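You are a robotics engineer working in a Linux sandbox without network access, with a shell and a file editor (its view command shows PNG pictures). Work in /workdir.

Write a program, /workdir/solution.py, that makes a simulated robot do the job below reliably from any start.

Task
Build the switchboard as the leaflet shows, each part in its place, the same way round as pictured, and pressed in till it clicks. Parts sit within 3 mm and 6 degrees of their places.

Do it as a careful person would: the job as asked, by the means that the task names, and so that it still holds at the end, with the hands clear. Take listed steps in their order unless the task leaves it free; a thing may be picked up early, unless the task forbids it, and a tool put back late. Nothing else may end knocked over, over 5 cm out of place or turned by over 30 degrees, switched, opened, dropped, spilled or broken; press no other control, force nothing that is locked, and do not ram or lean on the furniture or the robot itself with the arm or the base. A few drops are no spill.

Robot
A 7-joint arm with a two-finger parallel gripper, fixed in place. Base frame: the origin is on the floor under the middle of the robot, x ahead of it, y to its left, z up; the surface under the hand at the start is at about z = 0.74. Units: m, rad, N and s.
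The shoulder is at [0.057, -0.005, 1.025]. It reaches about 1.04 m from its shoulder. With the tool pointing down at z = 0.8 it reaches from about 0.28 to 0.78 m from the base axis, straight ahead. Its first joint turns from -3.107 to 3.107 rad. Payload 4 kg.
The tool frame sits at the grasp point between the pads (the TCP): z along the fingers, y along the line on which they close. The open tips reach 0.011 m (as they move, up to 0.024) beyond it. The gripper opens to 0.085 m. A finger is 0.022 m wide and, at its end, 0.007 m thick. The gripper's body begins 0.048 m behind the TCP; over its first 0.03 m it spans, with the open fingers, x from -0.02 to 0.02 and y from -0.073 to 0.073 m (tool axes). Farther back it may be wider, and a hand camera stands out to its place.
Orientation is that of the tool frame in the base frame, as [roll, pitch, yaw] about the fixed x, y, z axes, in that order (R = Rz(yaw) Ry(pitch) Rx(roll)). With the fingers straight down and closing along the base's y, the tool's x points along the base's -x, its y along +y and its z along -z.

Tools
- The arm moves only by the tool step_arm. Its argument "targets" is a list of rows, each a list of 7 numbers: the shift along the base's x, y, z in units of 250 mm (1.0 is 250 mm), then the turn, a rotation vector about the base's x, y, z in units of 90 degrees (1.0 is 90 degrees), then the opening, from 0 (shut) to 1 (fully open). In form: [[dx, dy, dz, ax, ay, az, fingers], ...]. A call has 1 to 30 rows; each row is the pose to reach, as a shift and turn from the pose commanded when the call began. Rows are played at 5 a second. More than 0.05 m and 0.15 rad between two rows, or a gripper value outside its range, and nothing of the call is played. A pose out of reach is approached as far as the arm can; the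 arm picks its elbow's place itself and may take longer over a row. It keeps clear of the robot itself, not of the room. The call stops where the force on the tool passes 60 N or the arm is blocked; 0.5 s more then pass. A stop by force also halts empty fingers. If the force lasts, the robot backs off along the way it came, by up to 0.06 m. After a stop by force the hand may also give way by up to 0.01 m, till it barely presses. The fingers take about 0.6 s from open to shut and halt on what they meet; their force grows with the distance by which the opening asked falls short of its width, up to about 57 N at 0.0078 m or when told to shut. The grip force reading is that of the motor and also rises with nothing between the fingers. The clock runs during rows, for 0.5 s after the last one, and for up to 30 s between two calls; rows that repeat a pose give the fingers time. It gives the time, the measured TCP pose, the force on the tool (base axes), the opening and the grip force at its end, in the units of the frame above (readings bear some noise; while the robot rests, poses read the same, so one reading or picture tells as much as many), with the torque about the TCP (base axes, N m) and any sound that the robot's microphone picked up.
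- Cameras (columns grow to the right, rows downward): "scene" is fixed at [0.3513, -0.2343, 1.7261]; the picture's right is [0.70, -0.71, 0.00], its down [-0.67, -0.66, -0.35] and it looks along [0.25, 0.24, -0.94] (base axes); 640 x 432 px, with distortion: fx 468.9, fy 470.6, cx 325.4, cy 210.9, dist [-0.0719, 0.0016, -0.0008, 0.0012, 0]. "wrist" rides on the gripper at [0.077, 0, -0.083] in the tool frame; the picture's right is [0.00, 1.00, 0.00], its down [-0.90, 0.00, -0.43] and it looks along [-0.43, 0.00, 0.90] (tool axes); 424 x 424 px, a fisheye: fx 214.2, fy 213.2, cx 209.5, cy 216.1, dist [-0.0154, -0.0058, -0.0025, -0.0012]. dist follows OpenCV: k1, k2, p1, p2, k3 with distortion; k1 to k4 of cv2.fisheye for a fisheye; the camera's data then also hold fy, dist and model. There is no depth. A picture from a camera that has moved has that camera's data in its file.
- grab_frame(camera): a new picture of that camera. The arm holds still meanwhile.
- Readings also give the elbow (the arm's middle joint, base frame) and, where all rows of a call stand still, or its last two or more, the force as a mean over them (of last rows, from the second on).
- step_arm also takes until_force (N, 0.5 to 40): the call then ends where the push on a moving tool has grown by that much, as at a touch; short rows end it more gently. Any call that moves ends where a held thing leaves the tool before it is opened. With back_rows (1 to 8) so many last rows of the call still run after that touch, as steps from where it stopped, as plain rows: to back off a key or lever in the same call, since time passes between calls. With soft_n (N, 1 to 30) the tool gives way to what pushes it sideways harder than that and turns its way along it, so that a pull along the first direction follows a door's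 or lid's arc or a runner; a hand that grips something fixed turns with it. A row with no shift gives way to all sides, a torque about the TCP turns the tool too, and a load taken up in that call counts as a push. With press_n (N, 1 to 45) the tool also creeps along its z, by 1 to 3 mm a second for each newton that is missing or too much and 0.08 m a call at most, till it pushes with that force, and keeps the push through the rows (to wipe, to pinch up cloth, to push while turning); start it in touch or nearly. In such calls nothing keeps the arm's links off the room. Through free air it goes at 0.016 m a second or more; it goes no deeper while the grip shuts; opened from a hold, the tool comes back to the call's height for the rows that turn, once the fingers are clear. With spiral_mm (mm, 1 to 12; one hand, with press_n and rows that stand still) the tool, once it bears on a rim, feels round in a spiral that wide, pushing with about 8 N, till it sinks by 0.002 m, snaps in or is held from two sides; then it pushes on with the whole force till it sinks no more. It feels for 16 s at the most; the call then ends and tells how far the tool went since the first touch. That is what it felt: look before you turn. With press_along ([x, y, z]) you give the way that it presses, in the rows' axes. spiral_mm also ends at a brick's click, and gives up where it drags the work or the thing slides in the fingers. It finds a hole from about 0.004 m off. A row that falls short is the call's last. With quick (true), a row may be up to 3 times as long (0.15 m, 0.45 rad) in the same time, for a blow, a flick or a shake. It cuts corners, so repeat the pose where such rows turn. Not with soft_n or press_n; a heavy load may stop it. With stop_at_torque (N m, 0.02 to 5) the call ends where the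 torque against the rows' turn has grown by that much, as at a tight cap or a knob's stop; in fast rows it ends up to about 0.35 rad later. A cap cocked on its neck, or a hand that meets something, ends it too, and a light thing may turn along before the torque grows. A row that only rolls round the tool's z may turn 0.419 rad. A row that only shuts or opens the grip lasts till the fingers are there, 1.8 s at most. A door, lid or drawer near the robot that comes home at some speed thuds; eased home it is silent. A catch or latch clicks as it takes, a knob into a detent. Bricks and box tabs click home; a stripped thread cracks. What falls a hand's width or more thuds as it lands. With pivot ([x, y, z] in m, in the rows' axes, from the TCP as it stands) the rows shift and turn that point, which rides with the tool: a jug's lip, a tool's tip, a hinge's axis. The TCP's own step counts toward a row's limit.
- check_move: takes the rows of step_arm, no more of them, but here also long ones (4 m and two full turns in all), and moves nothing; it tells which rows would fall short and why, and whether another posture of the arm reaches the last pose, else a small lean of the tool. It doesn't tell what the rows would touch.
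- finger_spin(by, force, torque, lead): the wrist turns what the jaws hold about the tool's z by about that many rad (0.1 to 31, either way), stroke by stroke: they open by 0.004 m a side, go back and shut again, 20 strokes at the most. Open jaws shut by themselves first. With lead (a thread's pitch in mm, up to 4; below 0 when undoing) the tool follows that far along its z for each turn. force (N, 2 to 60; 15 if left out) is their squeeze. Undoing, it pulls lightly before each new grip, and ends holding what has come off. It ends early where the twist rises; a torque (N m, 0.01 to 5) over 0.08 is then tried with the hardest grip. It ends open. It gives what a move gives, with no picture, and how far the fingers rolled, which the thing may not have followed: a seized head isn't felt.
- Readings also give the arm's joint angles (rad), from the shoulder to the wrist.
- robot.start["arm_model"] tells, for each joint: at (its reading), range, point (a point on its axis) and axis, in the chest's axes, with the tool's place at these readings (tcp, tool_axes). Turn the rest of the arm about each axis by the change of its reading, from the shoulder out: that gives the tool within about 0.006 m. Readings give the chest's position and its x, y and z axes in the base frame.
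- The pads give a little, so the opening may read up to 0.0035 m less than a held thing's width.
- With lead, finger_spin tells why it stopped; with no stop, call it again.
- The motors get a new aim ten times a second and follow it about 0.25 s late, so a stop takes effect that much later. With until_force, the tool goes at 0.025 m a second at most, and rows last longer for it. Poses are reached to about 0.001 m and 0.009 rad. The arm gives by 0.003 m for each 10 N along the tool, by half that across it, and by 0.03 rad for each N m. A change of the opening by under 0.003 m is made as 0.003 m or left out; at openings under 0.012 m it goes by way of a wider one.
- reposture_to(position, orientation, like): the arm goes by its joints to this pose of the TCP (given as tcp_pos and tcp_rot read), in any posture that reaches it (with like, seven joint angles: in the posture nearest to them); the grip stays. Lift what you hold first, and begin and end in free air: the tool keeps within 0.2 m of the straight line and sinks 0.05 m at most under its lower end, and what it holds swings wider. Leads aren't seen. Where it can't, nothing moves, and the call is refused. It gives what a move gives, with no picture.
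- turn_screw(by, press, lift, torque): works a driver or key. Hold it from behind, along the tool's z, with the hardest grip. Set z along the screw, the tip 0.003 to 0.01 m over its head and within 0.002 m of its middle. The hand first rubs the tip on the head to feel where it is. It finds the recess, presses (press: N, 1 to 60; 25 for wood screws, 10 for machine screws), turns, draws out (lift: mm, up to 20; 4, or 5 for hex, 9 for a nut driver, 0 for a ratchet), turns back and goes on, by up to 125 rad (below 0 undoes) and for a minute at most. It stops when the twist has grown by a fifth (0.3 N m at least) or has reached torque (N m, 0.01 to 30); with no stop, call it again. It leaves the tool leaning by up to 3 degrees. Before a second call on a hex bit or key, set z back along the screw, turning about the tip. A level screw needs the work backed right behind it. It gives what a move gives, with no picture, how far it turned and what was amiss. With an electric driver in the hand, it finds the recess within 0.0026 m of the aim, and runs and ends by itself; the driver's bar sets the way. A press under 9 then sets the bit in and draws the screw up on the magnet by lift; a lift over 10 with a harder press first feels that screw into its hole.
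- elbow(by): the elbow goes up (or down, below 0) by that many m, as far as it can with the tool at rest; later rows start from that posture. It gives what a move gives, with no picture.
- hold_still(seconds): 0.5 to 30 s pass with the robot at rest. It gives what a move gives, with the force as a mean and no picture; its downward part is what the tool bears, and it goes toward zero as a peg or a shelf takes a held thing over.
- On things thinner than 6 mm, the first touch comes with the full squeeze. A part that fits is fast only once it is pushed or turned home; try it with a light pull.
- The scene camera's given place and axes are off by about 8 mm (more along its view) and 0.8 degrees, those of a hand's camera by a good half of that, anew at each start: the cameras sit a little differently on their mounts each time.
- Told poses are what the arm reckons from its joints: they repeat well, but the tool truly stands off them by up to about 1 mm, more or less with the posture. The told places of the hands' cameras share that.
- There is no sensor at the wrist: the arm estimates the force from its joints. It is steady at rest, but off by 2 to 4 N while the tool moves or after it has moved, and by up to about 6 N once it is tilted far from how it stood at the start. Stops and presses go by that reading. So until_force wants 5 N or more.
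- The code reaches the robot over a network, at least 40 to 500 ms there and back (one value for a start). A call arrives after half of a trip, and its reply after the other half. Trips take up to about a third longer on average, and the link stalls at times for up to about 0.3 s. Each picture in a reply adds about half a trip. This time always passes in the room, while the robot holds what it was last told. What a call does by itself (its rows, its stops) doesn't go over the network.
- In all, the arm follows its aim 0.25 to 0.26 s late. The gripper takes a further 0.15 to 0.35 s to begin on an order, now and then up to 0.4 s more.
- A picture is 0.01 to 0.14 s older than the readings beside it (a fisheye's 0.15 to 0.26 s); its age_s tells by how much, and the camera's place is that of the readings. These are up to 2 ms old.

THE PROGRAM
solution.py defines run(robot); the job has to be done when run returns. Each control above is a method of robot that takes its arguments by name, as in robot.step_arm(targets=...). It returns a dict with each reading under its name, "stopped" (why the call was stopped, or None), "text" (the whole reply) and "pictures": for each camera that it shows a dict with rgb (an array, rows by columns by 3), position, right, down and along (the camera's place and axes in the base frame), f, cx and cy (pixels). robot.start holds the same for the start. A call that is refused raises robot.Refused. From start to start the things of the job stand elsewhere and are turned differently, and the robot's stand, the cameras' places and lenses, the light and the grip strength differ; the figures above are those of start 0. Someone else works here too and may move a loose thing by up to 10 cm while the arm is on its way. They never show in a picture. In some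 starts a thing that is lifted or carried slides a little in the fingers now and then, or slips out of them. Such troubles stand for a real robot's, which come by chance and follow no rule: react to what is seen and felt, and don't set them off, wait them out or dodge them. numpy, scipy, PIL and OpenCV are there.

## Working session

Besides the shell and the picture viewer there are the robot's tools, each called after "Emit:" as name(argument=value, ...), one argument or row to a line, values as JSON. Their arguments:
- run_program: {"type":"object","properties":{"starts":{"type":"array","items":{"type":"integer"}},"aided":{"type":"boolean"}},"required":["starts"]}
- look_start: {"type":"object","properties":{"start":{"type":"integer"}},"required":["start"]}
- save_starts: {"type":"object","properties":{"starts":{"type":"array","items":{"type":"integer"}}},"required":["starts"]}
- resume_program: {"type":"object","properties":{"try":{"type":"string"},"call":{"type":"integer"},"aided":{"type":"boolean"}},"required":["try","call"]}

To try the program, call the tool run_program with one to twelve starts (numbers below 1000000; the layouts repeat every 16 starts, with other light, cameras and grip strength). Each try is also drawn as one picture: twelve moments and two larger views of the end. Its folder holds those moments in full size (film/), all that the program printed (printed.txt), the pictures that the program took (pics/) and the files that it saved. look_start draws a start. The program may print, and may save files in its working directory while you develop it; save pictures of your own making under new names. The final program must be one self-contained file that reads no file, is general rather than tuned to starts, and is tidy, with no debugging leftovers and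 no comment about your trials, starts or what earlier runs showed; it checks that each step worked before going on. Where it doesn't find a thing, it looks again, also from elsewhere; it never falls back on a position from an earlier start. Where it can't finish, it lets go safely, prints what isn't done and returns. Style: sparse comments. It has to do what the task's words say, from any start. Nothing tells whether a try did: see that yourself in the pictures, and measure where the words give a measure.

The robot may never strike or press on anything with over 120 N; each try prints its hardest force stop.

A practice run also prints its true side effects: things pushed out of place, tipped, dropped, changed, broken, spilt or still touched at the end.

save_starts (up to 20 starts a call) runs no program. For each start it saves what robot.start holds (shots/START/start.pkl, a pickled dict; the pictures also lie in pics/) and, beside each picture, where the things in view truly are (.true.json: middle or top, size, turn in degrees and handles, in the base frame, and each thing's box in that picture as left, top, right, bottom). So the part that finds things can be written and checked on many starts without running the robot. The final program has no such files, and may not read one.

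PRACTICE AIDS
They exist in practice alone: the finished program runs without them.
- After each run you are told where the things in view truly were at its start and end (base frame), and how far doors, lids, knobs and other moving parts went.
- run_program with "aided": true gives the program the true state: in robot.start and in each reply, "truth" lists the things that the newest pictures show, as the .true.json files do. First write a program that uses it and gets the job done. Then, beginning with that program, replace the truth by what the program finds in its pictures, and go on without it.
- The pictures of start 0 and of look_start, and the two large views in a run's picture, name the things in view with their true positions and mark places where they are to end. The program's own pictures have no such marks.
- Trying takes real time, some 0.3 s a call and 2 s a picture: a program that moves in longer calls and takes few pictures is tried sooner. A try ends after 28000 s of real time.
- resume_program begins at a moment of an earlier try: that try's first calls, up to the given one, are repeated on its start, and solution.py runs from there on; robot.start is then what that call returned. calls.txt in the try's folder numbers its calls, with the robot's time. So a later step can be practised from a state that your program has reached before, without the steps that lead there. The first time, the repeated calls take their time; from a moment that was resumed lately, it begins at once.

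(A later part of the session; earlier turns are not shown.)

```bash
cd /workdir; cat src/d_vision.py src/e_room.py
```

```text
# ---------------------------------------------------------------- seeing

def twists(rows):
    """Poses from rows of a shift and a rotation vector in degrees."""
    rows = np.atleast_2d(rows)
    frames = np.tile(np.eye(4), (len(rows), 1, 1))
    frames[:, :3, :3], frames[:, :3, 3] = turn(rows[:, 3:]), rows[:, :3]
    return frames


class View:
    """A picture of the hand camera, sorted by paint."""

    def __init__(self, picture, opening, mount):
        self.told = pose(np.array(picture['position']) * 1e3,
                         np.array([picture['right'], picture['down'], picture['along']]).T)
        self.focal = np.array([picture['f'], picture.get('fy', picture['f'])], np.float32)
        self.centre = np.array([picture['cx'], picture['cy']], np.float32)
        angles = np.linspace(0.01, 1.3, 40)
        stretch = angles * np.polyval([*picture['dist'][3::-1], 1], angles ** 2) / np.sin(angles)
        self.stretch = np.polyfit(np.cos(angles), stretch, 5).astype(np.float32)
        self.rgb, self.opening = picture['rgb'], opening
        self.size = np.array(self.rgb.shape[1::-1])
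        self.mount(mount)
        self.sort_paints()

    def mount(self, mount):
        """Takes over the camera's place on the hand, and masks the fingers."""
        self.frame = self.told @ mount.error
        self.back = inverse(self.frame)
        lit = np.zeros(self.size[::-1], np.uint8)
        cv2.circle(lit, np.round(self.centre).astype(int), int(self.focal[0] * 1.05), 1, -1)
        from_tool = inverse(mount.told @ mount.error)
        for box in finger_boxes(self.opening):
            outline = np.round(self.pixels(apply(from_tool, box_skin(*box, 12)))).astype(np.int32)
            cv2.fillConvexPoly(lit, cv2.convexHull(outline), 0)
        self.seen = cv2.erode(lit, disc(mount.doubt), borderValue=0) > 0

    def colours(self):
        """Brightness, coolness and tint of each pixel, relative to the table's wood around it."""
        logs = np.log(cv2.GaussianBlur(self.rgb.astype(np.float32), (0, 0), 0.7) + 8)
        colours = logs @ np.array([[1 / 3, -1, 1], [1 / 3, 0, -2], [1 / 3, 1, 1]], np.float32)
        wooden = self.seen & (np.abs(colours[..., 1] + 0.6) < 0.3) & (np.abs(colours[..., 2]) < 0.2)
        colours -= np.median(colours[wooden if wooden.sum() > 1000 else self.seen][::5], 0)
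        wooden = np.float32(self.seen & (np.abs(colours[..., 1]) < 0.25) & (np.abs(colours[..., 2]) < 0.08))
        light, share = (cv2.GaussianBlur(layer, (0, 0), 20) for layer in (colours[..., 0] * wooden, wooden))
        colours[..., 0] -= 0.9 * light / (share + 0.03)
        return colours

    def sort_paints(self):
        """Keeps eight times the log-likelihood of each paint, lit and shaded, at each pixel."""
        def likeness(mean, widths):
            distance = sum(((plane - m) / w) ** 2 for plane, m, w in zip(planes, mean, widths))
            return np.maximum(-36 * np.log1p(distance / 6) - 8 * np.log(np.prod(widths)), -70).astype(np.int8)

        def in_shade(paint):
            _, (brightness, coolness, tint), spread = PAINTS[paint]
            # Deep shade is darker still, and warmer from the light that the wood throws back.
            depth = np.clip(brightness - planes[0], 0, 0.35) if paint in MODULE_PAINTS else 0
            return likeness((brightness - depth, coolness - 0.3 * depth * (coolness > 0), tint), [1.6 * width for width in spread])

        planes = np.moveaxis(self.colours(), 2, 0).copy()
        self.likeness = np.array([[likeness(lit, spread), in_shade(paint)] for paint, (lit, _, spread) in PAINTS.items()])
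        for paint, mean in GLARES.items():
            lit = self.likeness[PAINT[paint], 0]
            np.maximum(lit, likeness(mean, (0.25, 0.15, 0.1)), out=lit)
        level = self.rgb[..., :2].min(2)
        for paint in SHINY_PAINTS:
            lit = self.likeness[PAINT[paint], 0]
            np.maximum(lit, 38, out=lit, where=level > max(0.92 * level.max(), 215))
        self.explain([])

    def shows(self, paint):
        return self.likeness[PAINT[paint]].max(0)

    def explain(self, things):
        """Sets how likely each pixel is without the thing that is looked for, and below which height it is hidden."""
        faces = []
        for thing in things:
            model = thing.model
            outlines, normals = apply(thing.frame, model.outlines), model.face_normals @ thing.frame[:3, :3].T
            points = apply(self.back, outlines)
            front = (((self.frame[:3, 3] - outlines[:, 0]) * normals).sum(1) > 0) & (points[..., 2].max(1) > 0)
            faces += zip(outlines[front, :, 2], (2 * model.face_paints + (normals[:, 2] < 0.5))[front].tolist(),
                         np.round(self.pixels(points[front])).astype(np.int32))
        labels, self.covered = np.zeros(self.seen.shape, np.uint8), np.zeros(self.seen.shape, np.float32)
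        for heights, label, outline in sorted(faces, key=lambda face: face[0].mean()):
            cv2.fillPoly(labels, [outline], label)
            cv2.fillPoly(self.covered, [outline], heights.min() - 4)
        self.usual = np.maximum(np.maximum(self.shows('wood'), self.shows('birch') - 12), self.shows('any') - 8)
        for label in {face[1] for face in faces}:
            area = cv2.dilate(np.uint8(labels == label), disc(2)) > 0
            np.maximum(self.usual, self.likeness[label // 2, label % 2], out=self.usual, where=area)

    def project(self, x, y, z):
        """Columns and rows at which points of the camera's frame appear, and one over their distances."""
        nearness = 1 / np.sqrt(x * x + y * y + z * z)
        cosine = z * nearness
        scale = self.stretch[0] * cosine
        for factor in self.stretch[1:-1]:
            scale += factor
            scale *= cosine
        scale = (scale + self.stretch[-1]) * nearness
        return x * scale * self.focal[0] + self.centre[0], y * scale * self.focal[1] + self.centre[1], nearness

    def pixels(self, points):
        return np.stack(self.project(*np.moveaxis(points, -1, 0))[:2], -1)

    def cells(self, points):
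        columns, rows, _ = self.project(*np.moveaxis(points, -1, 0))
        return self.cell(rows, 1), self.cell(columns, 0)

    def cell(self, coordinates, axis):
        return np.clip(coordinates + 0.5, 0, float(self.size[axis] - 1)).astype(np.int32)

    def evidence(self, model, placed):
        """How well the model explains its pixels at each of these poses, and how many they are."""
        placed = placed.astype(np.float32)
        eyes = -np.einsum('hab,ha->hb', placed[:, :3, :3], placed[:, :3, 3])
        areas = np.maximum(eyes @ model.normals.T - model.depths, 0) * model.exposed[((eyes - model.middle) @ DIRECTIONS.T).argmax(1)]
        used = np.nonzero(areas.any(0))[0]
        points = model.points[used].T
        columns, rows, nearness = self.project(*(placed[:, k, :3] @ points + placed[:, k, 3:] for k in range(3)))
        cells = self.cell(rows, 1) * int(self.size[0]) + self.cell(columns, 0)
        upward = self.frame[2].astype(np.float32) @ placed
        visible = self.seen.take(cells) & (upward[:, :3] @ points + upward[:, 3:] > self.covered.take(cells))
        weights = areas[:, used] * visible * nearness * nearness * nearness * self.focal[0] ** 2
        shaded = upward[:, :3] @ model.normals[used].T < 0.5
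        odds = self.likeness.take((2 * model.paints[used] + shaded) * self.seen.size + cells) - self.usual.take(cells).astype(np.float32)
        return np.einsum('hn,hn->h', weights, np.clip(odds, -24, 24)) / 24, weights.sum(1)

    def match(self, model, placed, reach, others=()):
        """Pairs the model's visible edge points with the picture's edges near them."""
        eye = inverse(placed)[:3, 3]
        points, along, first, second = model.edges.swapaxes(0, 1)
        front = [((eye - points) * normal).sum(1) > 0 for normal in (first, second)]
        keep = (front[0] ^ front[1]) | (front[0] & ((first * second).sum(1) < 0.5))
        keep &= self.seen[self.cells(apply(placed, points))]
        points, along = points[keep], along[keep]
        keep = ~model.hides(points, eye)
        for model_in_way, placed_in_way in others:
            within = inverse(placed_in_way)
            keep &= ~model_in_way.hides(apply(within @ placed, points), within[:3, 3])
        points, along = points[keep], along[keep]
        if not len(points):
            return points, np.zeros((0, 2)), np.zeros((0, 2)), np.zeros(0)
        pixels = self.pixels(apply(placed, points))
        along = self.pixels(apply(placed, points + 0.3 * along)) - pixels
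        along /= np.linalg.norm(along, axis=1, keepdims=True) + 1e-9
        across = along[:, ::-1] * [1, -1]
        steps = np.arange(-reach - 1.5, reach + 1.6, 0.25)
        image = np.sqrt(self.rgb.astype(np.float32) + 4)
        probes = (pixels[:, None] + across[:, None] * steps[:, None]).astype(np.float32)
        profile = sum(cv2.remap(image, probes + np.float32(k * along[:, None]), None, cv2.INTER_CUBIC) for k in (-1.3, 0, 1.3))
        slope = np.linalg.norm(ndimage.gaussian_filter1d(profile, 2.2, axis=1, order=1), axis=2) * 4 / 3
        before, middle, after = slope[:, :-2], slope[:, 1:-1], slope[:, 2:]
        offsets = steps[1:-1] + 0.125 * (before - after) / np.minimum(before - 2 * middle + after, -1e-6)
        merit = ((middle > before) & (middle >= after) & (np.abs(steps[1:-1]) <= reach)) \
            * np.minimum(middle, 1.2) * np.exp(-(steps[1:-1] / reach) ** 2)
        best = np.arange(len(points)), merit.argmax(1)
        weights = np.clip((middle[best] - 0.2) / 0.6, 0, 1) * (merit[best] > 0)
        return points, pixels + across * (offsets[best] * (weights > 0))[:, None], across, weights


def climb(score, start, steps, rounds=5):
    """Pattern search from several starting rows at once."""
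    rows = np.array(start, float)
    moves = np.diag(steps)[np.nonzero(steps)[0]]
    moves = np.vstack([moves, -moves])
    best, scale = score(rows), np.ones(len(rows))
    for _ in range(10 * rounds):
        busy = np.nonzero(scale > 0.5 ** rounds)[0]
        if not len(busy):
            break
        trials = rows[busy, None] + moves * scale[busy, None, None]
        values = score(trials.reshape(-1, rows.shape[1])).reshape(len(busy), -1)
        gains = np.maximum(values - best[busy, None], 0)
        joint = rows[busy] + (gains / (gains.max(1, keepdims=True) + 1e-9)) @ moves * scale[busy, None]
        trials, values = np.concatenate([trials, joint[:, None]], 1), np.c_[values, score(joint)]
        better = values.max(1) > best[busy]
        rows[busy[better]] = trials[np.arange(len(busy)), values.argmax(1)][better]
        best[busy[better]] = values.max(1)[better]
        scale[busy[~better]] /= 2
    return rows, best


def fit_edges(things, views, about, spread, reaches, others=()):
    """Moves things as one body about a frame till their edges meet those in the pictures.

    The spread is that of six motions of the body and, if given, of six of the camera. Returns both
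    motions and the share of the edges that were met.
    """
    spread = np.r_[spread, np.zeros(12 - len(spread))]
    free = np.nonzero(spread)[0]
    stiffness = np.diag(1 / spread[free] ** 2)

    def motions(row):
        body, camera = twists(row.reshape(2, 6))
        return about @ body @ inverse(about), camera

    def placing(row):
        body, camera = motions(row)
        return [[inverse(camera) @ view.back @ body @ thing.frame for thing in things] for view in views]

    def misses(row):
        return np.concatenate([((view.pixels(apply(placed, points)) - found) * across).sum(1)
                               for (view, points, found, across, _), placed in zip(pairs, chain(*placing(row)))])

    row = np.zeros(12)
    for reach in reaches:
        pairs = []
        for view, poses in zip(views, placing(row)):
            bodies = [(thing.model, placed) for thing, placed in zip(things, poses)]
            fixed = [(other.model, view.back @ other.frame) for other in others]
            pairs += [(view, *view.match(*body, reach, bodies[:i] + bodies[i + 1:] + fixed)) for i, body in enumerate(bodies)]
        weights = np.concatenate([pair[4] for pair in pairs])
        miss = misses(row)
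        slope = np.array([misses(row + 0.01 * unit) - miss for unit in np.eye(12)[free]]).T / 0.01
        change = np.zeros(len(free))
        for _ in range(6):
            trust = weights / (1 + ((miss + slope @ change) / max(0.4, reach / 4)) ** 2)
            change = -np.linalg.solve(slope.T * trust @ slope + stiffness, slope.T * trust @ miss + stiffness @ row[free])
        row[free] += change
    return *motions(row), (weights * (np.abs(miss + slope @ change) < 0.8)).sum() / max(len(weights), 20)


def evidence(model, views, frames):
    """The summed evidence of the views for each pose, and its mean per pixel."""
    total, area = np.sum([view.evidence(model, view.back @ frames) for view in views], 0)
    return total, total / np.maximum(area, 50)


def settle(model, views, frames, steps, rounds=4, axes=None):
    """Shifts and turns each pose about the model's middle to where the evidence is greatest."""
    middles = np.array([pose(spot(frame, model.middle), axes) for frame in frames])
    local = inverse(middles) @ frames

    def poses(rows):
        index = rows[:, 6].astype(int)
        return middles[index] @ twists(rows[:, :6]) @ local[index]

    def score(rows):
        return evidence(model, views, poses(rows))[0] - 1e6 * (np.linalg.norm(rows[:, :3], axis=1) > 3.5 * max(steps[:3]) + 2)

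    rows, best = climb(score, np.c_[np.zeros((len(frames), 6)), np.arange(len(frames))], [*steps, 0], rounds)
    return poses(rows), best


class Mount:
    """Where the camera is told to sit on the hand, and how far off that is."""

    def __init__(self, picture, tcp):
        axes = np.array([picture['right'], picture['down'], picture['along']]).T
        self.told = inverse(tcp) @ pose(np.array(picture['position']) * 1e3, axes)
        self.error = np.eye(4)
        self.doubt = 22

    def calibrate(self, box, views):
        """Finds the camera's error and the pose of the box from pictures all round it."""
        def score(rows):
            placed = box.frame @ twists(rows[:, 6:])
            return sum(view.evidence(box.model, inverse(twists(rows[:, :6])) @ view.back @ placed)[0] for view in views)

        def fit(error, frame, reaches):
            self.error = error
            for view in views:
                view.mount(self)
            body, camera, share = fit_edges([Thing('box', frame)], views, frame,
                                            [30, 30, 0.5, 0.05, 0.05, 5, 6, 6, 6, 0.6, 0.6, 0.6], reaches)
            return share, error @ camera, body @ frame

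        camera, body = twists(climb(score, np.zeros((1, 12)), [4, 4, 4, 0, 0, 0, 4, 4, 0, 0, 0, 2], 3)[0].reshape(2, 6))
        best = fit(camera, box.frame @ body, (8, 6, 5, 4, 3, 2, 1.5))
        self.doubt = 4
        # The rim's inner and outer edges are easily mistaken for each other, so neighbouring fits are tried too.
        for _ in range(2):
            _, error, frame = best
            trials = [(error @ pose(shift), frame @ pose(offset)) for shift in (0 * X, 4 * X, -4 * X, 4 * Y, -4 * Y)
                      for offset in (0 * X, 2 * X, -2 * X, 2 * Y, -2 * Y)]
            best = max((fit(*trial, (4, 3, 2, 1.5)) for trial in trials), key=lambda result: result[0])
            if best[0] > 0.85:
                break
        share, self.error, box.frame = fit(*best[1:], (2, 1.5, 1.5))
        if share < 0.5:
            raise Trouble('the box does not match its pictures')


# ---------------------------------------------------------------- the room

CELL = 2.0
ORIGIN = np.array([160.0, -600.0])
GROUND = grid(ORIGIN[0] + CELL * np.arange(450), ORIGIN[1] + CELL * np.arange(660), [TABLE])[:, :, 0].astype(np.float32)
CARD_SLOPE = 1.6
TALLEST = 170.0
UNSEEN, STRANGE = -1, 999


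def map_cells(points):
    cells = np.clip((points[..., :2] - ORIGIN) / CELL + 0.5, 0, np.array(GROUND.shape[:2]) - 1).astype(np.int32)
    return cells[..., 0], cells[..., 1]


def fill_map(canvas, points, value):
    outline = np.round((points[:, 1::-1] - ORIGIN[::-1]) / CELL * 8).astype(np.int32)
    cv2.fillConvexPoly(canvas, cv2.convexHull(outline), float(value), shift=3)


def shadow(view, things=()):
    """For each spot of the table: the height down to which the ray to it is known to be free."""
    wood = view.shows('wood') > np.maximum(view.shows('birch'), view.shows('any')) - 8
    marks = np.where(view.seen, np.where(cv2.medianBlur(np.uint8(wood), 3), 0, STRANGE), UNSEEN).astype(np.int16)
    marks = marks[view.cells(apply(view.back.astype(np.float32), GROUND))]
    known = np.zeros_like(marks)
    eye = view.frame[:3, 3]
    for thing in sorted(things, key=lambda thing: thing.top):
        points = apply(thing.frame, thing.model.vertices)
        fill_map(known, eye + (points - eye) * (eye[2] - TABLE) / (eye[2] - points[:, 2:]), thing.top - TABLE)
    return np.where(marks == STRANGE, np.where(known := cv2.dilate(known, disc(2)), known, STRANGE), marks).astype(np.int16)


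def cross_section(view, marks, height, flags=0):
    """Marks on the table, moved up along the view's rays to this height."""
    eye = view.frame[:3, 3]
    scale = max(1 - height / (eye[2] - TABLE), 0.01)
    shift = (eye[1::-1] - ORIGIN[::-1]) / CELL * (1 - scale)
    return cv2.warpAffine(marks, np.c_[np.eye(2) * scale, shift], marks.shape[::-1],
                          flags=cv2.INTER_NEAREST | flags, borderValue=UNSEEN)


def votes(views, shadows, height):
    """How many views see through each spot at this height, and how many see something strange there."""
    free, strange = np.zeros((2, *GROUND.shape[:2]), np.uint8)
    for view, marks in zip(views, shadows):
        layer = cross_section(view, marks, height)
        free += (layer >= 0) & (layer < height)
        strange += layer == STRANGE
    return free, strange


def span(flags, cells):
    """The first and the last coordinate of the longest run of flags."""
    runs, _ = ndimage.label(ndimage.median_filter(flags, 7))
    if not runs.any():
        raise Trouble('no table in view')
    return cells[runs == np.bincount(runs[runs > 0]).argmax()][[0, -1]]


class Room:
    """The heights of all that is no part of the job: walls, standing cards and other things."""

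    def __init__(self, views):
        shadows = [shadow(view) for view in views]
        free, strange = votes(views, shadows, 1)
        wood = cv2.morphologyEx(np.uint8(free > strange), cv2.MORPH_OPEN, disc(3)) > 0
        xs, ys = GROUND[:, 0, 0], GROUND[0, :, 1]
        self.right, self.left = span(wood.sum(0) > 25, ys)
        self.front, self.back = span(wood.sum(1) > 8, xs)
        self.walls = (GROUND[..., 1] < self.right) | (GROUND[..., 0] > self.back + 20)
        self.cards = self.find_cards(views, shadows)
        self.open = ~self.walls & (cv2.dilate(self.cards, disc(3)) == 0)
        self.open &= (GROUND[..., 0] > self.front + 14) & (GROUND[..., 0] < self.back - 10)
        free, strange = votes(views, self.own_shadows(views, shadows), 85)
        self.low = (cv2.erode(np.uint8(self.open), disc(3)) > 0) & (2 * free >= strange)
        self.take(np.where(GROUND[..., 1] < self.right, 2000, TALLEST))

    def take(self, heights):
        self.heights = heights.astype(np.float32)
        self.around = cv2.dilate(self.heights, np.ones((61, 61), np.uint8)) + TABLE

    def avoid(self, place):
        self.take(np.maximum(self.heights, 40 * (np.linalg.norm(GROUND[..., :2] - place[:2], axis=2) < 45)))

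    def own_shadows(self, views, shadows):
        """The shadows without those of the cards and the walls."""
        wide = cv2.dilate(self.cards, disc(3))
        for view, marks in zip(views, shadows):
            covered = [cross_section(view, wide, height, cv2.WARP_INVERSE_MAP) > height for height in range(10, 260, 10)]
            marks[(marks == STRANGE) & (~self.open | np.any(covered, 0))] = UNSEEN
        return shadows

    def measure(self, views, things):
        shadows = self.own_shadows(views, [shadow(view, things) for view in views])
        heights = np.zeros_like(self.cards)
        solid = np.uint8(self.open)
        for height in range(4, int(TALLEST), 8):
            free, strange = votes(views, shadows, height)
            solid = cv2.morphologyEx(solid & (strange >= 2) & (strange > 3 * free), cv2.MORPH_OPEN, disc(1))
            heights[solid > 0] = height + 6
        # Thin or shiny things hardly show, so whatever is broad counts as tall.
        free, strange = votes(views, shadows, 4)
        broad = cv2.morphologyEx(np.uint8(self.open & (strange > np.maximum(free, 1))), cv2.MORPH_CLOSE, disc(7))
        heights[cv2.dilate(cv2.erode(broad, disc(8)), disc(6)) > 0] = TALLEST
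        hidden = np.zeros_like(heights)
        for plate in (thing for thing in things if thing.kind in PLATES):
            fill_map(hidden, apply(plate.frame, plate.model.vertices), 10)
        self.take(np.where(self.walls, 2000, np.max([heights, hidden, self.cards], 0)))

    def find_cards(self, views, shadows):
        """Finds cards that lean back, as wide slopes that no view sees through."""
        steps = np.arange(2, 160, 4)
        hits = []
        for height in steps:
            free, strange = votes(views, shadows, height)
            solid = (strange > 2 * free) | (free + strange == 0) & (height > 30)
            hits.append(np.roll(solid, -round(height / CARD_SLOPE / CELL), 0))
        foot = np.all(hits[:3], 0) & (np.mean(hits, 0) > 0.93) & (GROUND[..., 0] > self.back - 280) & ~self.walls
        xs = GROUND[:, 0, 0]
        start = ndimage.median_filter(np.where(foot.any(0), xs[foot.argmax(0)], 2000), 45)
        return np.clip((xs[:, None] - start) * CARD_SLOPE, 0, 280).astype(np.float32)
```

```bash
cd /workdir; cat src/f_search.py src/g_routes.py
```

```text
# ---------------------------------------------------------------- finding the parts

def surface(things):
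    """The heights of these things over the table."""
    heights = np.zeros(GROUND.shape[:2], np.float32)
    solids = [apply(thing.frame, np.vstack([solid.lower, solid.upper])) for thing in things
              for solid in thing.model.solids if not solid.thin]
    for points in sorted(solids, key=lambda points: points[:, 2].max()):
        fill_map(heights, points, points[:, 2].max() - TABLE)
    return heights


def seeds(kinds, views, floor, area):
    """Spots of the floor where paints of these kinds show and nothing known explains them."""
    paints = sorted({solid.paint for kind in kinds for solid in MODELS[kind].solids})
    points = (GROUND + np.multiply.outer(floor + 12, Z))[::2, ::2].astype(np.float32)
    hits, looks = np.zeros((2, *points.shape[:2]), np.float32)
    for view in views:
        cells = view.cells(apply(view.back.astype(np.float32), points))
        hits += (view.seen & (view.likeness[paints].max((0, 1)) > view.usual + 5))[cells]
        looks += view.seen[cells]
    size = 1.5 if kinds[0] in SMALL else 12.0
    share = ndimage.gaussian_filter(hits / np.maximum(looks, 1) * area[::2, ::2], size)
    peaks = (share == ndimage.maximum_filter(share, int(3 * size) + 1)) & (share > 0.25)
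    return points[peaks][np.argsort(-share[peaks])] - 12 * Z


def in_sight(eye, point, screen):
    """Whether the heights of the screen leave the line of sight free."""
    ray = point + np.outer(np.arange(20, 300, 6), (eye - point) / np.linalg.norm(eye - point))
    ray = ray[ray[:, 2] < eye[2]]
    return (screen[map_cells(ray)] < ray[:, 2] - TABLE).all()


def best_views(views, point, screen, count=4):
    views = [view for view in views if view.seen[view.cells(spot(view.back, point))]
             and in_sight(view.frame[:3, 3], point, screen)]
    return sorted(views, key=lambda view: np.linalg.norm(view.frame[:3, 3] - point))[:count]


def polish(thing, views, others=(), level=False):
    """Fits the thing to the pictures' edges and notes how well it then matches."""
    spread = [4, 4, 0.5, 0.7, 0.7, 6] if level else [4, 4, 3, 4, 4, 6]
    reaches = (4, 3, 2, 1.5) if thing.kind in SMALL else (8, 6, 4, 3, 2, 1.5)
    motion, _, share = fit_edges([thing], views, pose(thing.middle), spread, reaches, others)
    thing.frame = motion @ thing.frame
    thing.match = np.sqrt(share * max(evidence(thing.model, views, thing.frame[None])[1][0], 0.4 * share ** 2))
    return thing.match


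def way_round(thing, views, others=()):
    """Turns the thing's pose to where its marks and its body fit best, earlier looks included."""
    angles = range(0, 360 // SYMMETRY.get(thing.kind, 1), 90 if thing.kind in WIDE else 180)
    if len(angles) == 1:
        return
    frames, merits = [thing.frame @ pose(axes=turn(Z, angle)) for angle in angles], []
    for frame in frames:
        motion, _, share = fit_edges([Thing(thing.kind, frame)], views, pose(thing.middle), [1] * 6, (2, 1.5), others)
        mean = evidence(thing.model, views, (motion @ frame)[None])[1][0]
        merits.append(share + (0.3 if thing.kind == 'dimmer' else 1.0) * mean)
    merits[0] += thing.lead
    thing.frame = frames[np.argmax(merits)]
    thing.lead = np.clip(max(merits) - sorted(merits)[-2], 0.02, 0.15)


def leaning(thing, views, others):
    """The thing, or a tilted pose of it if it matches poorly and that one is clearly better."""
    if thing.match > 0.66 or thing.kind not in SMALL:
        return thing
    middle = pose(thing.model.middle)
    starts = [thing.frame @ middle @ pose(axes=turn(axis, 28)) @ inverse(middle) for axis in (X, -X, Y, -Y, 0 * Z)]
    frames, totals = settle(thing.model, views, np.array(starts), [4, 4, 3, 8, 8, 8], 3)
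    choices = [Thing(thing.kind, frames[index], thing.lead) for index in np.argsort(-totals)[:2]]
    best = max(choices, key=lambda choice: polish(choice, views, others))
    return best if best.match > thing.match + 0.1 and apply(best.frame, best.model.vertices)[:, 2].min() > TABLE - 4 else thing


def guesses(kind, views, place):
    """The most likely resting poses at this place."""
    frames = np.array([resting(kind, turn(Z, yaw) @ axes, place) for axes in attitudes(kind) for yaw in range(0, 360, 15)])
    totals = evidence(MODELS[kind], views, frames)[0].reshape(-1, 24)
    peaks = np.where(totals >= ndimage.maximum_filter1d(totals, 3, mode='wrap'), totals, -1e9).ravel()
    return totals.max(), frames[np.argsort(-peaks)[:8]]


def identify(kinds, views, place):
    """The kinds and poses that explain the pictures best around this place."""
    results = []
    starts = {kind: guesses(kind, views[:2], place) for kind in kinds}
    for kind in sorted(kinds, key=lambda kind: -starts[kind][0])[:4]:
        model, frames = MODELS[kind], starts[kind][1]
        steps = [6, 6, 0, 0, 0, 8] if kind in SMALL else [12, 12, 0, 0, 0, 8]
        frames, totals = settle(model, views[:2], frames, steps, 2)
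        again = guesses(kind, views[:3], np.r_[spot(frames[totals.argmax()], model.middle)[:2], place[2]])[1]
        frames, totals = settle(model, views[:3], np.vstack([frames[np.argsort(-totals)[:2]], again[:5]]), steps, 2)
        results.append((totals.max(), kind, frames[np.argsort(-totals)[:2]]))
    for _, kind, frames in sorted(results, key=lambda result: -result[0])[:2]:
        steps = [2, 2, 0, 0, 0, 4] if place[2] < TABLE + 2 else [3, 3, 4, 4, 4, 4]
        frames, totals = settle(MODELS[kind], views, frames, steps, 3)
        yield totals.max(), Thing(kind, frames[totals.argmax()])


def overlaps(thing, other):
    core = apply(inverse(other.frame) @ thing.frame, 0.8 * thing.model.points + 0.2 * thing.model.middle)
    return other.model.inside(core).any(1).mean() > 0.08


def discover(kinds, views, known, room, floor, area, hints=()):
    """New things of these kinds in the area or at the hinted poses, the best matches first."""
    for view in views:
        view.explain(known)
    screens = [thing for thing in known if thing.kind == 'box']
    screen = np.maximum(cv2.dilate(room.cards, disc(5)), surface(known))
    margin = cv2.dilate(np.uint8(area), disc(4))
    found = []
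    for thing in (Thing(hint.kind, hint.frame, hint.lead) for hint in hints if hint.kind in kinds):
        near = best_views(views, np.r_[thing.middle[:2], thing.top], screen)
        fixed = [other for other in known if np.linalg.norm(other.middle - thing.middle) < 120]
        if near and polish(thing, near, fixed, come_to_rest(thing)) > 0.6:
            way_round(thing, near, fixed)
            found.append(thing)
    for place in seeds(kinds, views, floor, area)[:60 if kinds[0] in SMALL else 3]:
        near = best_views(views, place + 12 * Z, screen)
        if near and all(np.linalg.norm((place - thing.middle)[:2]) > 20 for thing in found if thing.match > 0.6):
            choices = [(total * polish(thing, near, screens, place[2] < TABLE + 2), thing)
                       for total, thing in identify(kinds, near, place)]
            thing = max(choices, key=lambda choice: choice[0])[1]
            if thing.match > 0.35 and margin[map_cells(thing.middle)]:
                thing = leaning(thing, near, screens)
                way_round(thing, near, screens)
                found.append(thing)
    things = []
    for thing in sorted(found, key=lambda thing: -thing.match):
        rivals = things + [other for other in known if other.kind in SMALL and thing.kind in SMALL]
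        if not any(overlaps(thing, other) or overlaps(other, thing) for other in rivals):
            things.append(thing)
    return things


def face_gland(box, views):
    """Turns the pose of the box so that its cable gland is where the leaflet shows it."""
    def merit(frame):
        gland = Thing('gland', frame)
        near = best_views(views, gland.middle, surface([box]))
        return evidence(gland.model, near, frame[None])[1][0] if near else -1

    box.frame = max(box.frame, box.frame @ pose(axes=turn(Z, 180)), key=merit)


def come_to_rest(thing):
    """Makes the pose exact if the part lies on the bare table; tells whether it does."""
    axes = max(attitudes(thing.kind), key=lambda axes: axes[2] @ thing.frame[2, :3])
    if thing.kind not in SMALL or axes[2] @ thing.frame[2, :3] < 0.985:
        return False
    rest = resting(thing.kind, turn(Z, heading((thing.frame[:3, :3] @ axes.T)[:, 0])) @ axes, np.r_[thing.middle[:2], TABLE])
    level = abs(spot(rest, thing.model.middle)[2] - thing.middle[2]) < 3
    if level:
        thing.frame = rest
    return level


def refit(thing, view, others):
    """Corrects a part's pose from one close picture; tells whether the part is there."""
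    level = come_to_rest(thing)
    moved = Thing(thing.kind, settle(thing.model, [view], thing.frame[None], [4, 4, 0, 0, 0, 5], 3)[0][0])
    choices = [Thing(thing.kind, thing.frame), moved]
    for choice in choices:
        polish(choice, [view], others, level)
    if max(choice.match for choice in choices) < 0.65 and level:
        for _, choice in identify([thing.kind], [view], np.r_[moved.middle[:2], TABLE]):
            choice.match = polish(choice, [view], others, level) - 0.1
            choices.append(choice)
    best = leaning(max(choices, key=lambda choice: choice.match), [view], others)
    before, thing.match = thing.frame, best.match
    thing.frame = nearest_pose(thing.kind, best.frame, before, 90 if thing.kind in WIDE else 180)
    if gap(thing.frame, before)[1] > 30:
        thing.lead = 0.0
    if thing.frame[2, 2] > 0.5:
        way_round(thing, [view], others)
    thing.frame = nearest_pose(thing.kind, thing.frame, before)
    come_to_rest(thing)
    return best.match > 0.38


def refit_held(thing, view, tcp):
    """Corrects the pose of a part that may have slid or turned between the pads; tells whether it matches."""
    axes, choices = tcp[:3, :3], []
    # One picture hardly tells distance, so a part counts as slid straight down unless another pose is clearly better.
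    for slack, swing, handicap in (0, 0, 0.0), (2, 0, 0.22), (2, 3 if thing.kind in SMALL else 1, 0.1):
        for frame in thing.frame, settle(thing.model, [view], thing.frame[None], [slack, 0, 2, 0, swing, 0], 3, axes)[0][0]:
            choice = Thing(thing.kind, frame)
            motion, _, share = fit_edges([choice], [view], pose(spot(tcp, [0, 0, 15]), axes),
                                         [0.3 + slack, 0.3, 3, 0.15, 0.15 + 2 * swing, 0.15], (6, 4, 3, 2, 1.5))
            choice.frame, choice.match = motion @ frame, share - handicap
            if not swing or gap(choice.frame, thing.frame)[1] > 1.5 * swing:
                choices.append(choice)
    best = max(choices, key=lambda choice: choice.match)
    thing.frame, thing.match = best.frame, best.match
    way_round(thing, [view])
    return best.match > 0.3


# ---------------------------------------------------------------- getting about

def clearance(heights, poses, points):
    """How far the points stay over the heights at each pose of the tool."""
    world = apply(np.float32(poses), np.float32(points))
    return (world[..., 2] - heights[map_cells(world)]).min(1)


class Obstacles:
    def __init__(self, room, things, target=None):
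        self.room = room
        self.heights = np.maximum(room.heights, surface(things))
        if target is not None:
            under = np.zeros_like(self.heights)
            fill_map(under, apply(target.frame, target.model.vertices), target.top - TABLE + 10)
            self.heights[self.heights < under] = 0
        self.close = cv2.dilate(self.heights, disc(1)) + TABLE
        self.wide = cv2.dilate(self.heights, disc(4)) + TABLE

    def elbow_room(self, height):
        """For each spot: how far it is to anything of this height, or to the table's edge."""
        return cv2.distanceTransform(np.uint8((self.heights < height) & self.room.open), cv2.DIST_L2, 3) * CELL

    def room_for_hand(self, poses, opening):
        pads, rest = hand_points(round(opening))
        return (clearance(self.close, poses, pads) > 1.5) & (clearance(self.wide, poses, rest) > 4)

    def room_to_pass(self, poses, opening, load):
        """Whether the way is free, with wider margins away from its ends. A tight start has to ease quickly."""
        points = np.vstack([*hand_points(round(opening)), load])
        middle = np.linalg.norm(poses[:, None, :3, 3] - poses[[0, -1], :3, 3], axis=2).min(1) > 30
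        for heights, margins in (self.close, 1), (self.wide, np.where(middle, 8, -np.inf)):
            gaps = clearance(heights, poses, points)
            if (gaps < np.minimum(margins, gaps[0] + 6 * np.arange(len(poses)))).any():
                return False
        return True

    def room_for_arm(self, kinematics, joints):
        points = kinematics.forward(joints)[1]
        links = np.concatenate([np.linspace(points[:, a], points[:, b], 7, axis=1) for a, b in ((1, 3), (3, 5))], 1)
        off_wall = (points[:, [3, 5], 1] > self.room.right + np.array([115, 70])).all(1)
        return ((links[..., 2] - self.room.around[map_cells(links)]).min(1) > 55) & (np.hypot(*points[:, 5, :2].T) > 270) & off_wall


def blend(start, goal, place, share, spin):
    (yaw, lean), last_lean = yaw_and_lean(start), yaw_and_lean(goal)[1]
    return pose(place, turn(Z, yaw + spin * share) @ turn(lean + (last_lean - lean) * share) @ DOWN)


class Pilot:
    """Finds ways for the hand through free air and takes them."""

    def __init__(self, arm):
        self.arm, self.kinematics = arm, arm.kinematics
        self.box = None

    def stretch(self, poses):
        """How far the wrist is from the shoulder."""
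        return np.linalg.norm(poses[..., :3, 3] - WRIST_LENGTH * poses[..., :3, 2] - self.kinematics.points[1], axis=-1)

    def way_up(self, end, level, free):
        """A place at this level that is in reach and has a free way to the pose; or None."""
        rise = level - end[2, 3]
        for inwards, sideways in product((0, 0.25, 0.5, 1), (0, 0.4, -0.4)):
            top = shifted(end, turn(Z, heading(end[:2, 3])) @ [-inwards, sideways, 1] * rise)
            if rise < 1 or self.stretch(top) < max(728, self.stretch(end)) and free(np.array([end, *line(end, top, 18)])):
                return top[:3, 3]
        return None

    def ways(self, start, goal, loaded, free):
        """Lists of corners with their shares of the turn, the cheapest first. A load keeps off the box."""
        first, last = start[:3, 3], goal[:3, 3]
        lowest = max(first[2], last[2])
        levels = {max(lowest, min(lowest + rise, 1060)) for rise in (0, 25, 50, 75, 100, 140, 200)}
        tops = {level: [self.way_up(end, level, free) for end in (start, goal)] for level in levels}
        detours = [[], [(460, (first[1] + last[1]) / 2)]]
        if loaded:
            near, far = (spot(self.box, [135, y, 0])[:2] for y in (-120, 120))
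            detours += [[near], [far], [near, far], [far, near]]
        short = wrap(yaw_and_lean(goal)[0] - yaw_and_lean(start)[0])
        ways = []
        for (level, ends), detour in product(tops.items(), detours):
            if any(end is None for end in ends):
                continue
            places = np.array([first, ends[0], *[(*corner, level) for corner in detour], ends[1], last])
            lengths = np.linalg.norm(np.diff(places, axis=0), axis=1)
            cost = lengths.sum() + level
            if loaded:
                local = apply(inverse(self.box), np.linspace(places[:-1], places[1:], 20).reshape(-1, 3))
                cost += 5 * lengths @ (np.abs(local[:, :2]) < [110, 95]).all(1).reshape(20, -1).mean(0)
            along = np.r_[0, np.cumsum(lengths[1:-1] + 1)]
            for spin in short, short - np.copysign(360, short):
                ways.append((cost + abs(spin), spin, places, np.r_[0, along / along[-1], 1]))
                for stop in range(1, len(places) - 1):
                    ways.append((cost + 1.5 * abs(spin) + 60, spin, np.insert(places, stop, places[stop], 0),
                                 np.float64(np.arange(len(places) + 1) > stop)))
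        return [way[1:] for way in sorted(ways, key=lambda way: way[0])]

    def route(self, start, joints, goal, obstacles, load, then):
        def free(poses):
            return obstacles.room_to_pass(poses, self.arm.width if len(load) else self.arm.opening, load)

        hopeless = {}
        for spin, places, shares in self.ways(start, goal, len(load) > 0, free):
            if hopeless.get(spin, 0) > 12:
                continue
            stops = [blend(start, goal, place, share, spin) for place, share in zip(places, shares)]
            legs = [(a, b, spin * change) for a, b, change in zip(stops, stops[1:], np.diff(shares)) if not np.allclose(a, b)]
            legs = legs or [(start, goal, 0)]
            if free(np.array([start, *chain(*[line(a, b, 18, change) for a, b, change in legs])])):
                rows = list(chain(*[[*line(a, b, 40, change), b] for a, b, change in legs]))
                postures = self.kinematics.follow(joints, rows + list(then))
                if postures is not None and obstacles.room_for_arm(self.kinematics, postures).all():
                    return rows
                hopeless[spin] = hopeless.get(spin, 0) + 1
        return None

    def travel(self, goal, obstacles, load=np.zeros((0, 3)), then=()):
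        """Goes to the goal in a posture from which the arm can go on through the further poses."""
        arm = self.arm
        tidy = len(load) or abs(arm.joints[2]) < 1.0 or gap(arm.aim, goal)[0] < 100
        rows = self.route(arm.aim, arm.joints, goal, obstacles, load, then) if tidy else None
        if rows is None:
            place = 470, np.clip(goal[1, 3] / 2, obstacles.room.right + 330, 200), 1010
            hub = pose(place, tool_axes(np.clip((yaw_and_lean(goal)[0] - heading(goal[:2, 3])) % 360, 50, 310) + heading(place)))
            for swivel in 0.0, 0.5, -0.5, 1.0:
                joints, usable = self.kinematics.solve(hub[None], swivel)
                rows = self.route(hub, joints[0], goal, obstacles, load, then) if usable[0] else None
                if rows is not None:
                    break
            upright = (pose(place, tool_axes(yaw)) for yaw in (yaw_and_lean(arm.aim)[0], 180))
            lift = rows and next(filter(None, (self.route(arm.aim, arm.joints, top, obstacles, load, ()) for top in upright)), None)
            if not lift:
                raise NoWay('no way there')
            arm.play(lift)
            arm.reposture(hub, joints[0])
        arm.play(rows)
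        if gap(goal, arm.tcp)[0] > 1.6 or gap(goal, arm.tcp)[1] > 1:
            arm.move(goal)

    def effort(self, poses, obstacles):
        """How awkward each pose is for the arm; infinite where it is out of reach."""
        efforts = np.full(len(poses), np.inf)
        for swivel in 0.0, 0.5, -0.5:
            todo = np.nonzero(np.isinf(efforts))[0]
            if len(todo):
                joints, usable = self.kinematics.solve(poses[todo], swivel)
                usable &= obstacles.room_for_arm(self.kinematics, joints) & (np.abs(joints[:, [4, 6]]) < 2.85).all(1)
                strain = (4 * abs(swivel) + 6 * np.maximum(0.7 - joints[:, 3], 0) + 6 * np.maximum(0.5 - joints[:, 5], 0)
                          + 3 * np.maximum(np.abs(joints[:, [4, 6]]) - 2.2, 0).sum(1))
                efforts[todo[usable]] = strain[usable]
        return efforts
```

```bash
cd /workdir; cat src/h_grips.py
```

```text
# ---------------------------------------------------------------- choosing grips

class Grip:
    """A pose of the tool in a part's frame: the pads close across a point and reach a depth beyond it."""

    def __init__(self, point, across, approach, depth, width, spare, cost, fits=False, skew=False):
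        self.tool = pose(np.add(point, (depth - tip(width)) * approach), np.c_[np.cross(across, approach), across, approach])
        self.width, self.opening = width, width + spare
        self.cost, self.fits, self.skew = cost, fits, skew


@cache
def grips(kind):
    """Grips on opposite faces of a part; those with which it can be put in its place fit."""
    if kind in PLATES:
        width, depth, columns = (33.0, 3.0, [1]) if kind == 'frame' else (25.8, 0.5, [1, -1])
        return [Grip((WIDE_COLUMN * column, 0, 4), side * Y, -Z, depth, width, 13, 0, True) for column in columns for side in (1, -1)]
    if kind == 'knob':
        pinches = [((0, 0, 8), turn(Z, angle) @ Y, -Z, 24.0, 0) for angle in range(0, 180, 30)]
        pinches += [((0, 0, 11), Y, -Z, 24.0, 1), ((0, 0, 4), Y, -Z, 24.0, 1), ((0, 0, 7.5), Z, X, 15.0, 2)]
        depths = 4, 1.5
    else:
        pinches = [((0, 0, 26), Y, -Z, 44.3, 0), ((0, 0, 26), X, -Z, 44.3 if kind in WIDE else 21.7, 1)]
        pinches += [((0, 0, 17), Z, X, 34.0, 2)] * (kind != 'dimmer')
        depths = 8, 5, 2.5, 0
    return [Grip(point, side * across, turn(across, angle) @ approach, depth, width, spare,
                 cost + 0.25 * max(5 - depth, 0) + (spare < 10) * 2, cost == 0 and angle == 0 and depth in (4, 5))
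            for point, across, approach, width, cost in pinches for side in (1, -1)
            for angle in range(0, 360, 10) for depth in depths for spare in (14, 7)]


def skew_grips(thing):
    """Grips from any side, which only serve to carry a part as it lies."""
    model, result = thing.model, []
    for yaw, tilt, roll in product(range(0, 360, 10), range(-55, 56, 10), (0, -12, 12)):
        side, across, approach = (thing.frame[:3, :3].T @ tool_axes(yaw, tilt) @ turn(X, roll)).T
        skew = np.degrees(np.arccos(min(np.abs(across).max(), 1))) * (thing.kind != 'knob') + abs(roll)
        reach = model.vertices @ across
        point = model.middle + ((reach.max() + reach.min()) / 2 - model.middle @ across) * across
        for depth, shift in product((4, 0, -4), (0, -6, 6)):
            cost = 3 + (skew / 12) ** 2 + (4 - depth) ** 2 / 12 + abs(shift) / 4
            result.append(Grip(point + shift * side, across, approach, depth, 2 * round(np.ptp(reach) / 2), 9, cost, skew=True))
    return result


def touches(thing):
    """Poses of the shut fingers with their lowest point on top of a part."""
    top = spot(inverse(thing.frame), np.r_[thing.middle[:2], thing.top])
    shifts = (0, -14, 14) if thing.kind != 'knob' and abs(thing.frame[2, 1]) < 0.1 and thing.frame[2, 2] < 0.5 else (0,)
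    result = []
    for yaw, tilt, roll in product(range(0, 360, 15), range(-70, 51, 10), range(-40, 41, 10)):
        axes = tool_axes(yaw, tilt) @ turn(X, roll)
        side, across, approach = (thing.frame[:3, :3].T @ axes).T
        lift = np.sign(axes[2].round(2))
        point = top + 11 * lift[0] * side + 7 * lift[1] * across
        result += [Grip(point + shift * Y, across, approach, 0, 0, 0, abs(shift) / 4) for shift in shifts]
    return result


def backed_off(grasp, share=1.0):
    """A pose on the way by which the hand comes to a grasp and leaves it."""
    up = Z - grasp[..., :3, 1] * grasp[..., 2:3, 1]
    result = grasp.copy()
    result[..., :3, 3] += share * (45 * up - 25 * grasp[..., :3, 2])
    return result


class Planner:
    """Chains grips and resting poses on a free spot of the table till a part can be put in its place."""

    def __init__(self, pilot):
        self.pilot = pilot
        self.failed = []

    def costs(self, options, frame, obstacles, choice=True):
        """The cost of each grip on a part at this pose; infinite where the hand doesn't get there."""
        grasps = frame @ np.array([grip.tool for grip in options])
        lean = np.degrees(np.arccos(np.clip(-grasps[:, 2, 2], -1, 1)))
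        costs = np.array([grip.cost for grip in options]) + (lean / 30) ** 2 + np.maximum(-grasps[:, 2, 0], 0)
        sizes = np.array([(grip.width, grip.opening) for grip in options])
        usable = np.where(sizes[:, 0], (lean < 57) & (np.abs(grasps[:, 2, 1]) < 0.5), lean < 75)
        usable &= (self.pilot.stretch(grasps) < 750) & choice
        for share, column in (0, 1), (0, 0), (0.15, 1), (0.35, 1), (0.65, 1), (1, 1):
            for size in set(sizes[usable, column]):
                group = np.nonzero(usable & (sizes[:, column] == size))[0]
                usable[group] = obstacles.room_for_hand(backed_off(grasps[group], share), size)
        if usable.any():
            ends = np.vstack([grasps[usable], backed_off(grasps[usable])])
            costs[usable] += self.pilot.effort(ends, obstacles).reshape(2, -1).max(0)
        for grasp in self.failed:
            costs += 6 * ((np.linalg.norm(grasps[:, :3, 3] - grasp[:3, 3], axis=1) < 15)
                          & (np.einsum('nab,ab->n', grasps[:, :3, :3], grasp[:3, :3]) > 2.9))
        return np.where(usable, costs, np.inf)

    def free_spot(self, obstacles):
        """A clear spot of the table before the box."""
        reach = np.hypot(GROUND[..., 0], GROUND[..., 1])
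        merit = (np.minimum(obstacles.elbow_room(3), 65) + 0.5 * np.minimum(obstacles.elbow_room(60), 150)
                 - 0.08 * np.linalg.norm(GROUND - spot(self.pilot.box, [0, -150, 0]), axis=2)
                 - np.maximum(400 - reach, 0) - np.maximum(reach - 620, 0))
        return GROUND[np.unravel_index(merit.argmax(), merit.shape)].astype(float)

    def resting_poses(self, kind, ways, obstacles):
        place = self.free_spot(obstacles)
        return [resting(kind, turn(Z, yaw) @ axes, place) for axes in ways for yaw in range(0, 360, 45)]

    def plan(self, thing, seat, obstacles):
        """The next grip, the pose to bring the part to, and whether that is its place; or None."""
        kind, options = thing.kind, grips(thing.kind)
        here = self.costs(options, thing.frame, obstacles)
        count = SYMMETRY.get(kind, 1)
        seats = [seat @ pose(axes=turn(Z, 360 * i / count)) for i in range(count)]
        bare = Obstacles(obstacles.room, [])
        fitting = np.array([grip.fits for grip in options])
        last = np.array([self.costs(options, frame, bare, fitting) for frame in seats])
        # The camera sees most of the board from its sides, and keeps clear of things on the left from the right.
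        last += [[1 - (frame @ grip.tool)[1, 0] ** 2 + 0.3 * (frame @ grip.tool)[1, 0] if grip.fits else 0 for grip in options]
                 for frame in seats]
        if np.isfinite(here + last).any():
            goal, best = np.unravel_index((here + last).argmin(), last.shape)
            return options[best], seats[goal], True
        if kind in PLATES:
            return None
        if np.isinf(here).all():
            return self.fetch(thing, obstacles)
        rests = self.resting_poses(kind, attitudes(kind)[:3], obstacles)
        roomy = np.array([grip.opening - grip.width > 10 or np.isfinite(cost) for grip, cost in zip(options, here)])
        there = np.array([self.costs(options, frame, obstacles, roomy) for frame in rests])
        onward = last.min(0)
        for _ in range(3):
            through = there + (there + onward).min(1)[:, None] + 10
            onward = np.minimum(onward, through.min(0))
        goal, best = np.unravel_index((here + through).argmin(), through.shape)
        return (options[best], rests[goal], False) if np.isfinite(here[best] + through[goal, best]) else self.fetch(thing, obstacles)

    def fetch(self, thing, obstacles):
        """A plan that brings a part to a free spot as it lies."""
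        if np.linalg.norm((self.free_spot(obstacles) - thing.middle)[:2]) < 20:
            return None
        options = grips(thing.kind) + skew_grips(thing)
        here = self.costs(options, thing.frame, obstacles)
        rests = self.resting_poses(thing.kind, [thing.frame[:3, :3]], obstacles)
        total = here + [self.costs(options, frame, obstacles, here < here.min() + 2) for frame in rests]
        goal, best = np.unravel_index(total.argmin(), total.shape)
        plan = (options[best], rests[goal], False) if np.isfinite(total.min()) else None
        return plan if plan and here[best] < 12 else self.drag(thing, obstacles) or plan

    def drag(self, thing, obstacles):
        """A plan that slides a part into the open under a fingertip."""
        options = touches(thing)
        here = self.costs(options, thing.frame, obstacles)
        shifts = np.array([turn(Z, angle) @ X * length for angle in range(0, 360, 15) for length in (40, 70, 100)])
        ends = thing.middle + shifts
        merits = (np.minimum(obstacles.elbow_room(60), 110) + np.minimum(obstacles.elbow_room(3), 50))[map_cells(ends)]
        merits -= 0.6 * np.maximum(np.hypot(ends[:, 0], ends[:, 1]) - 720, 0)
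        core = apply(thing.frame, 0.85 * thing.model.points + 0.15 * thing.model.middle)
        for shift in shifts[np.argsort(-merits)[:36]]:
            if np.isfinite(here.min()) and not obstacles.heights[map_cells(np.linspace(core, core + shift, 10))].any():
                total = here
                for share in 0.3, 0.6, 1:
                    total = total + self.costs(options, shifted(thing.frame, share * shift), obstacles, np.isfinite(total))
                if np.isfinite(total.min()):
                    return options[total.argmin()], shifted(thing.frame, shift), False
        return None
```

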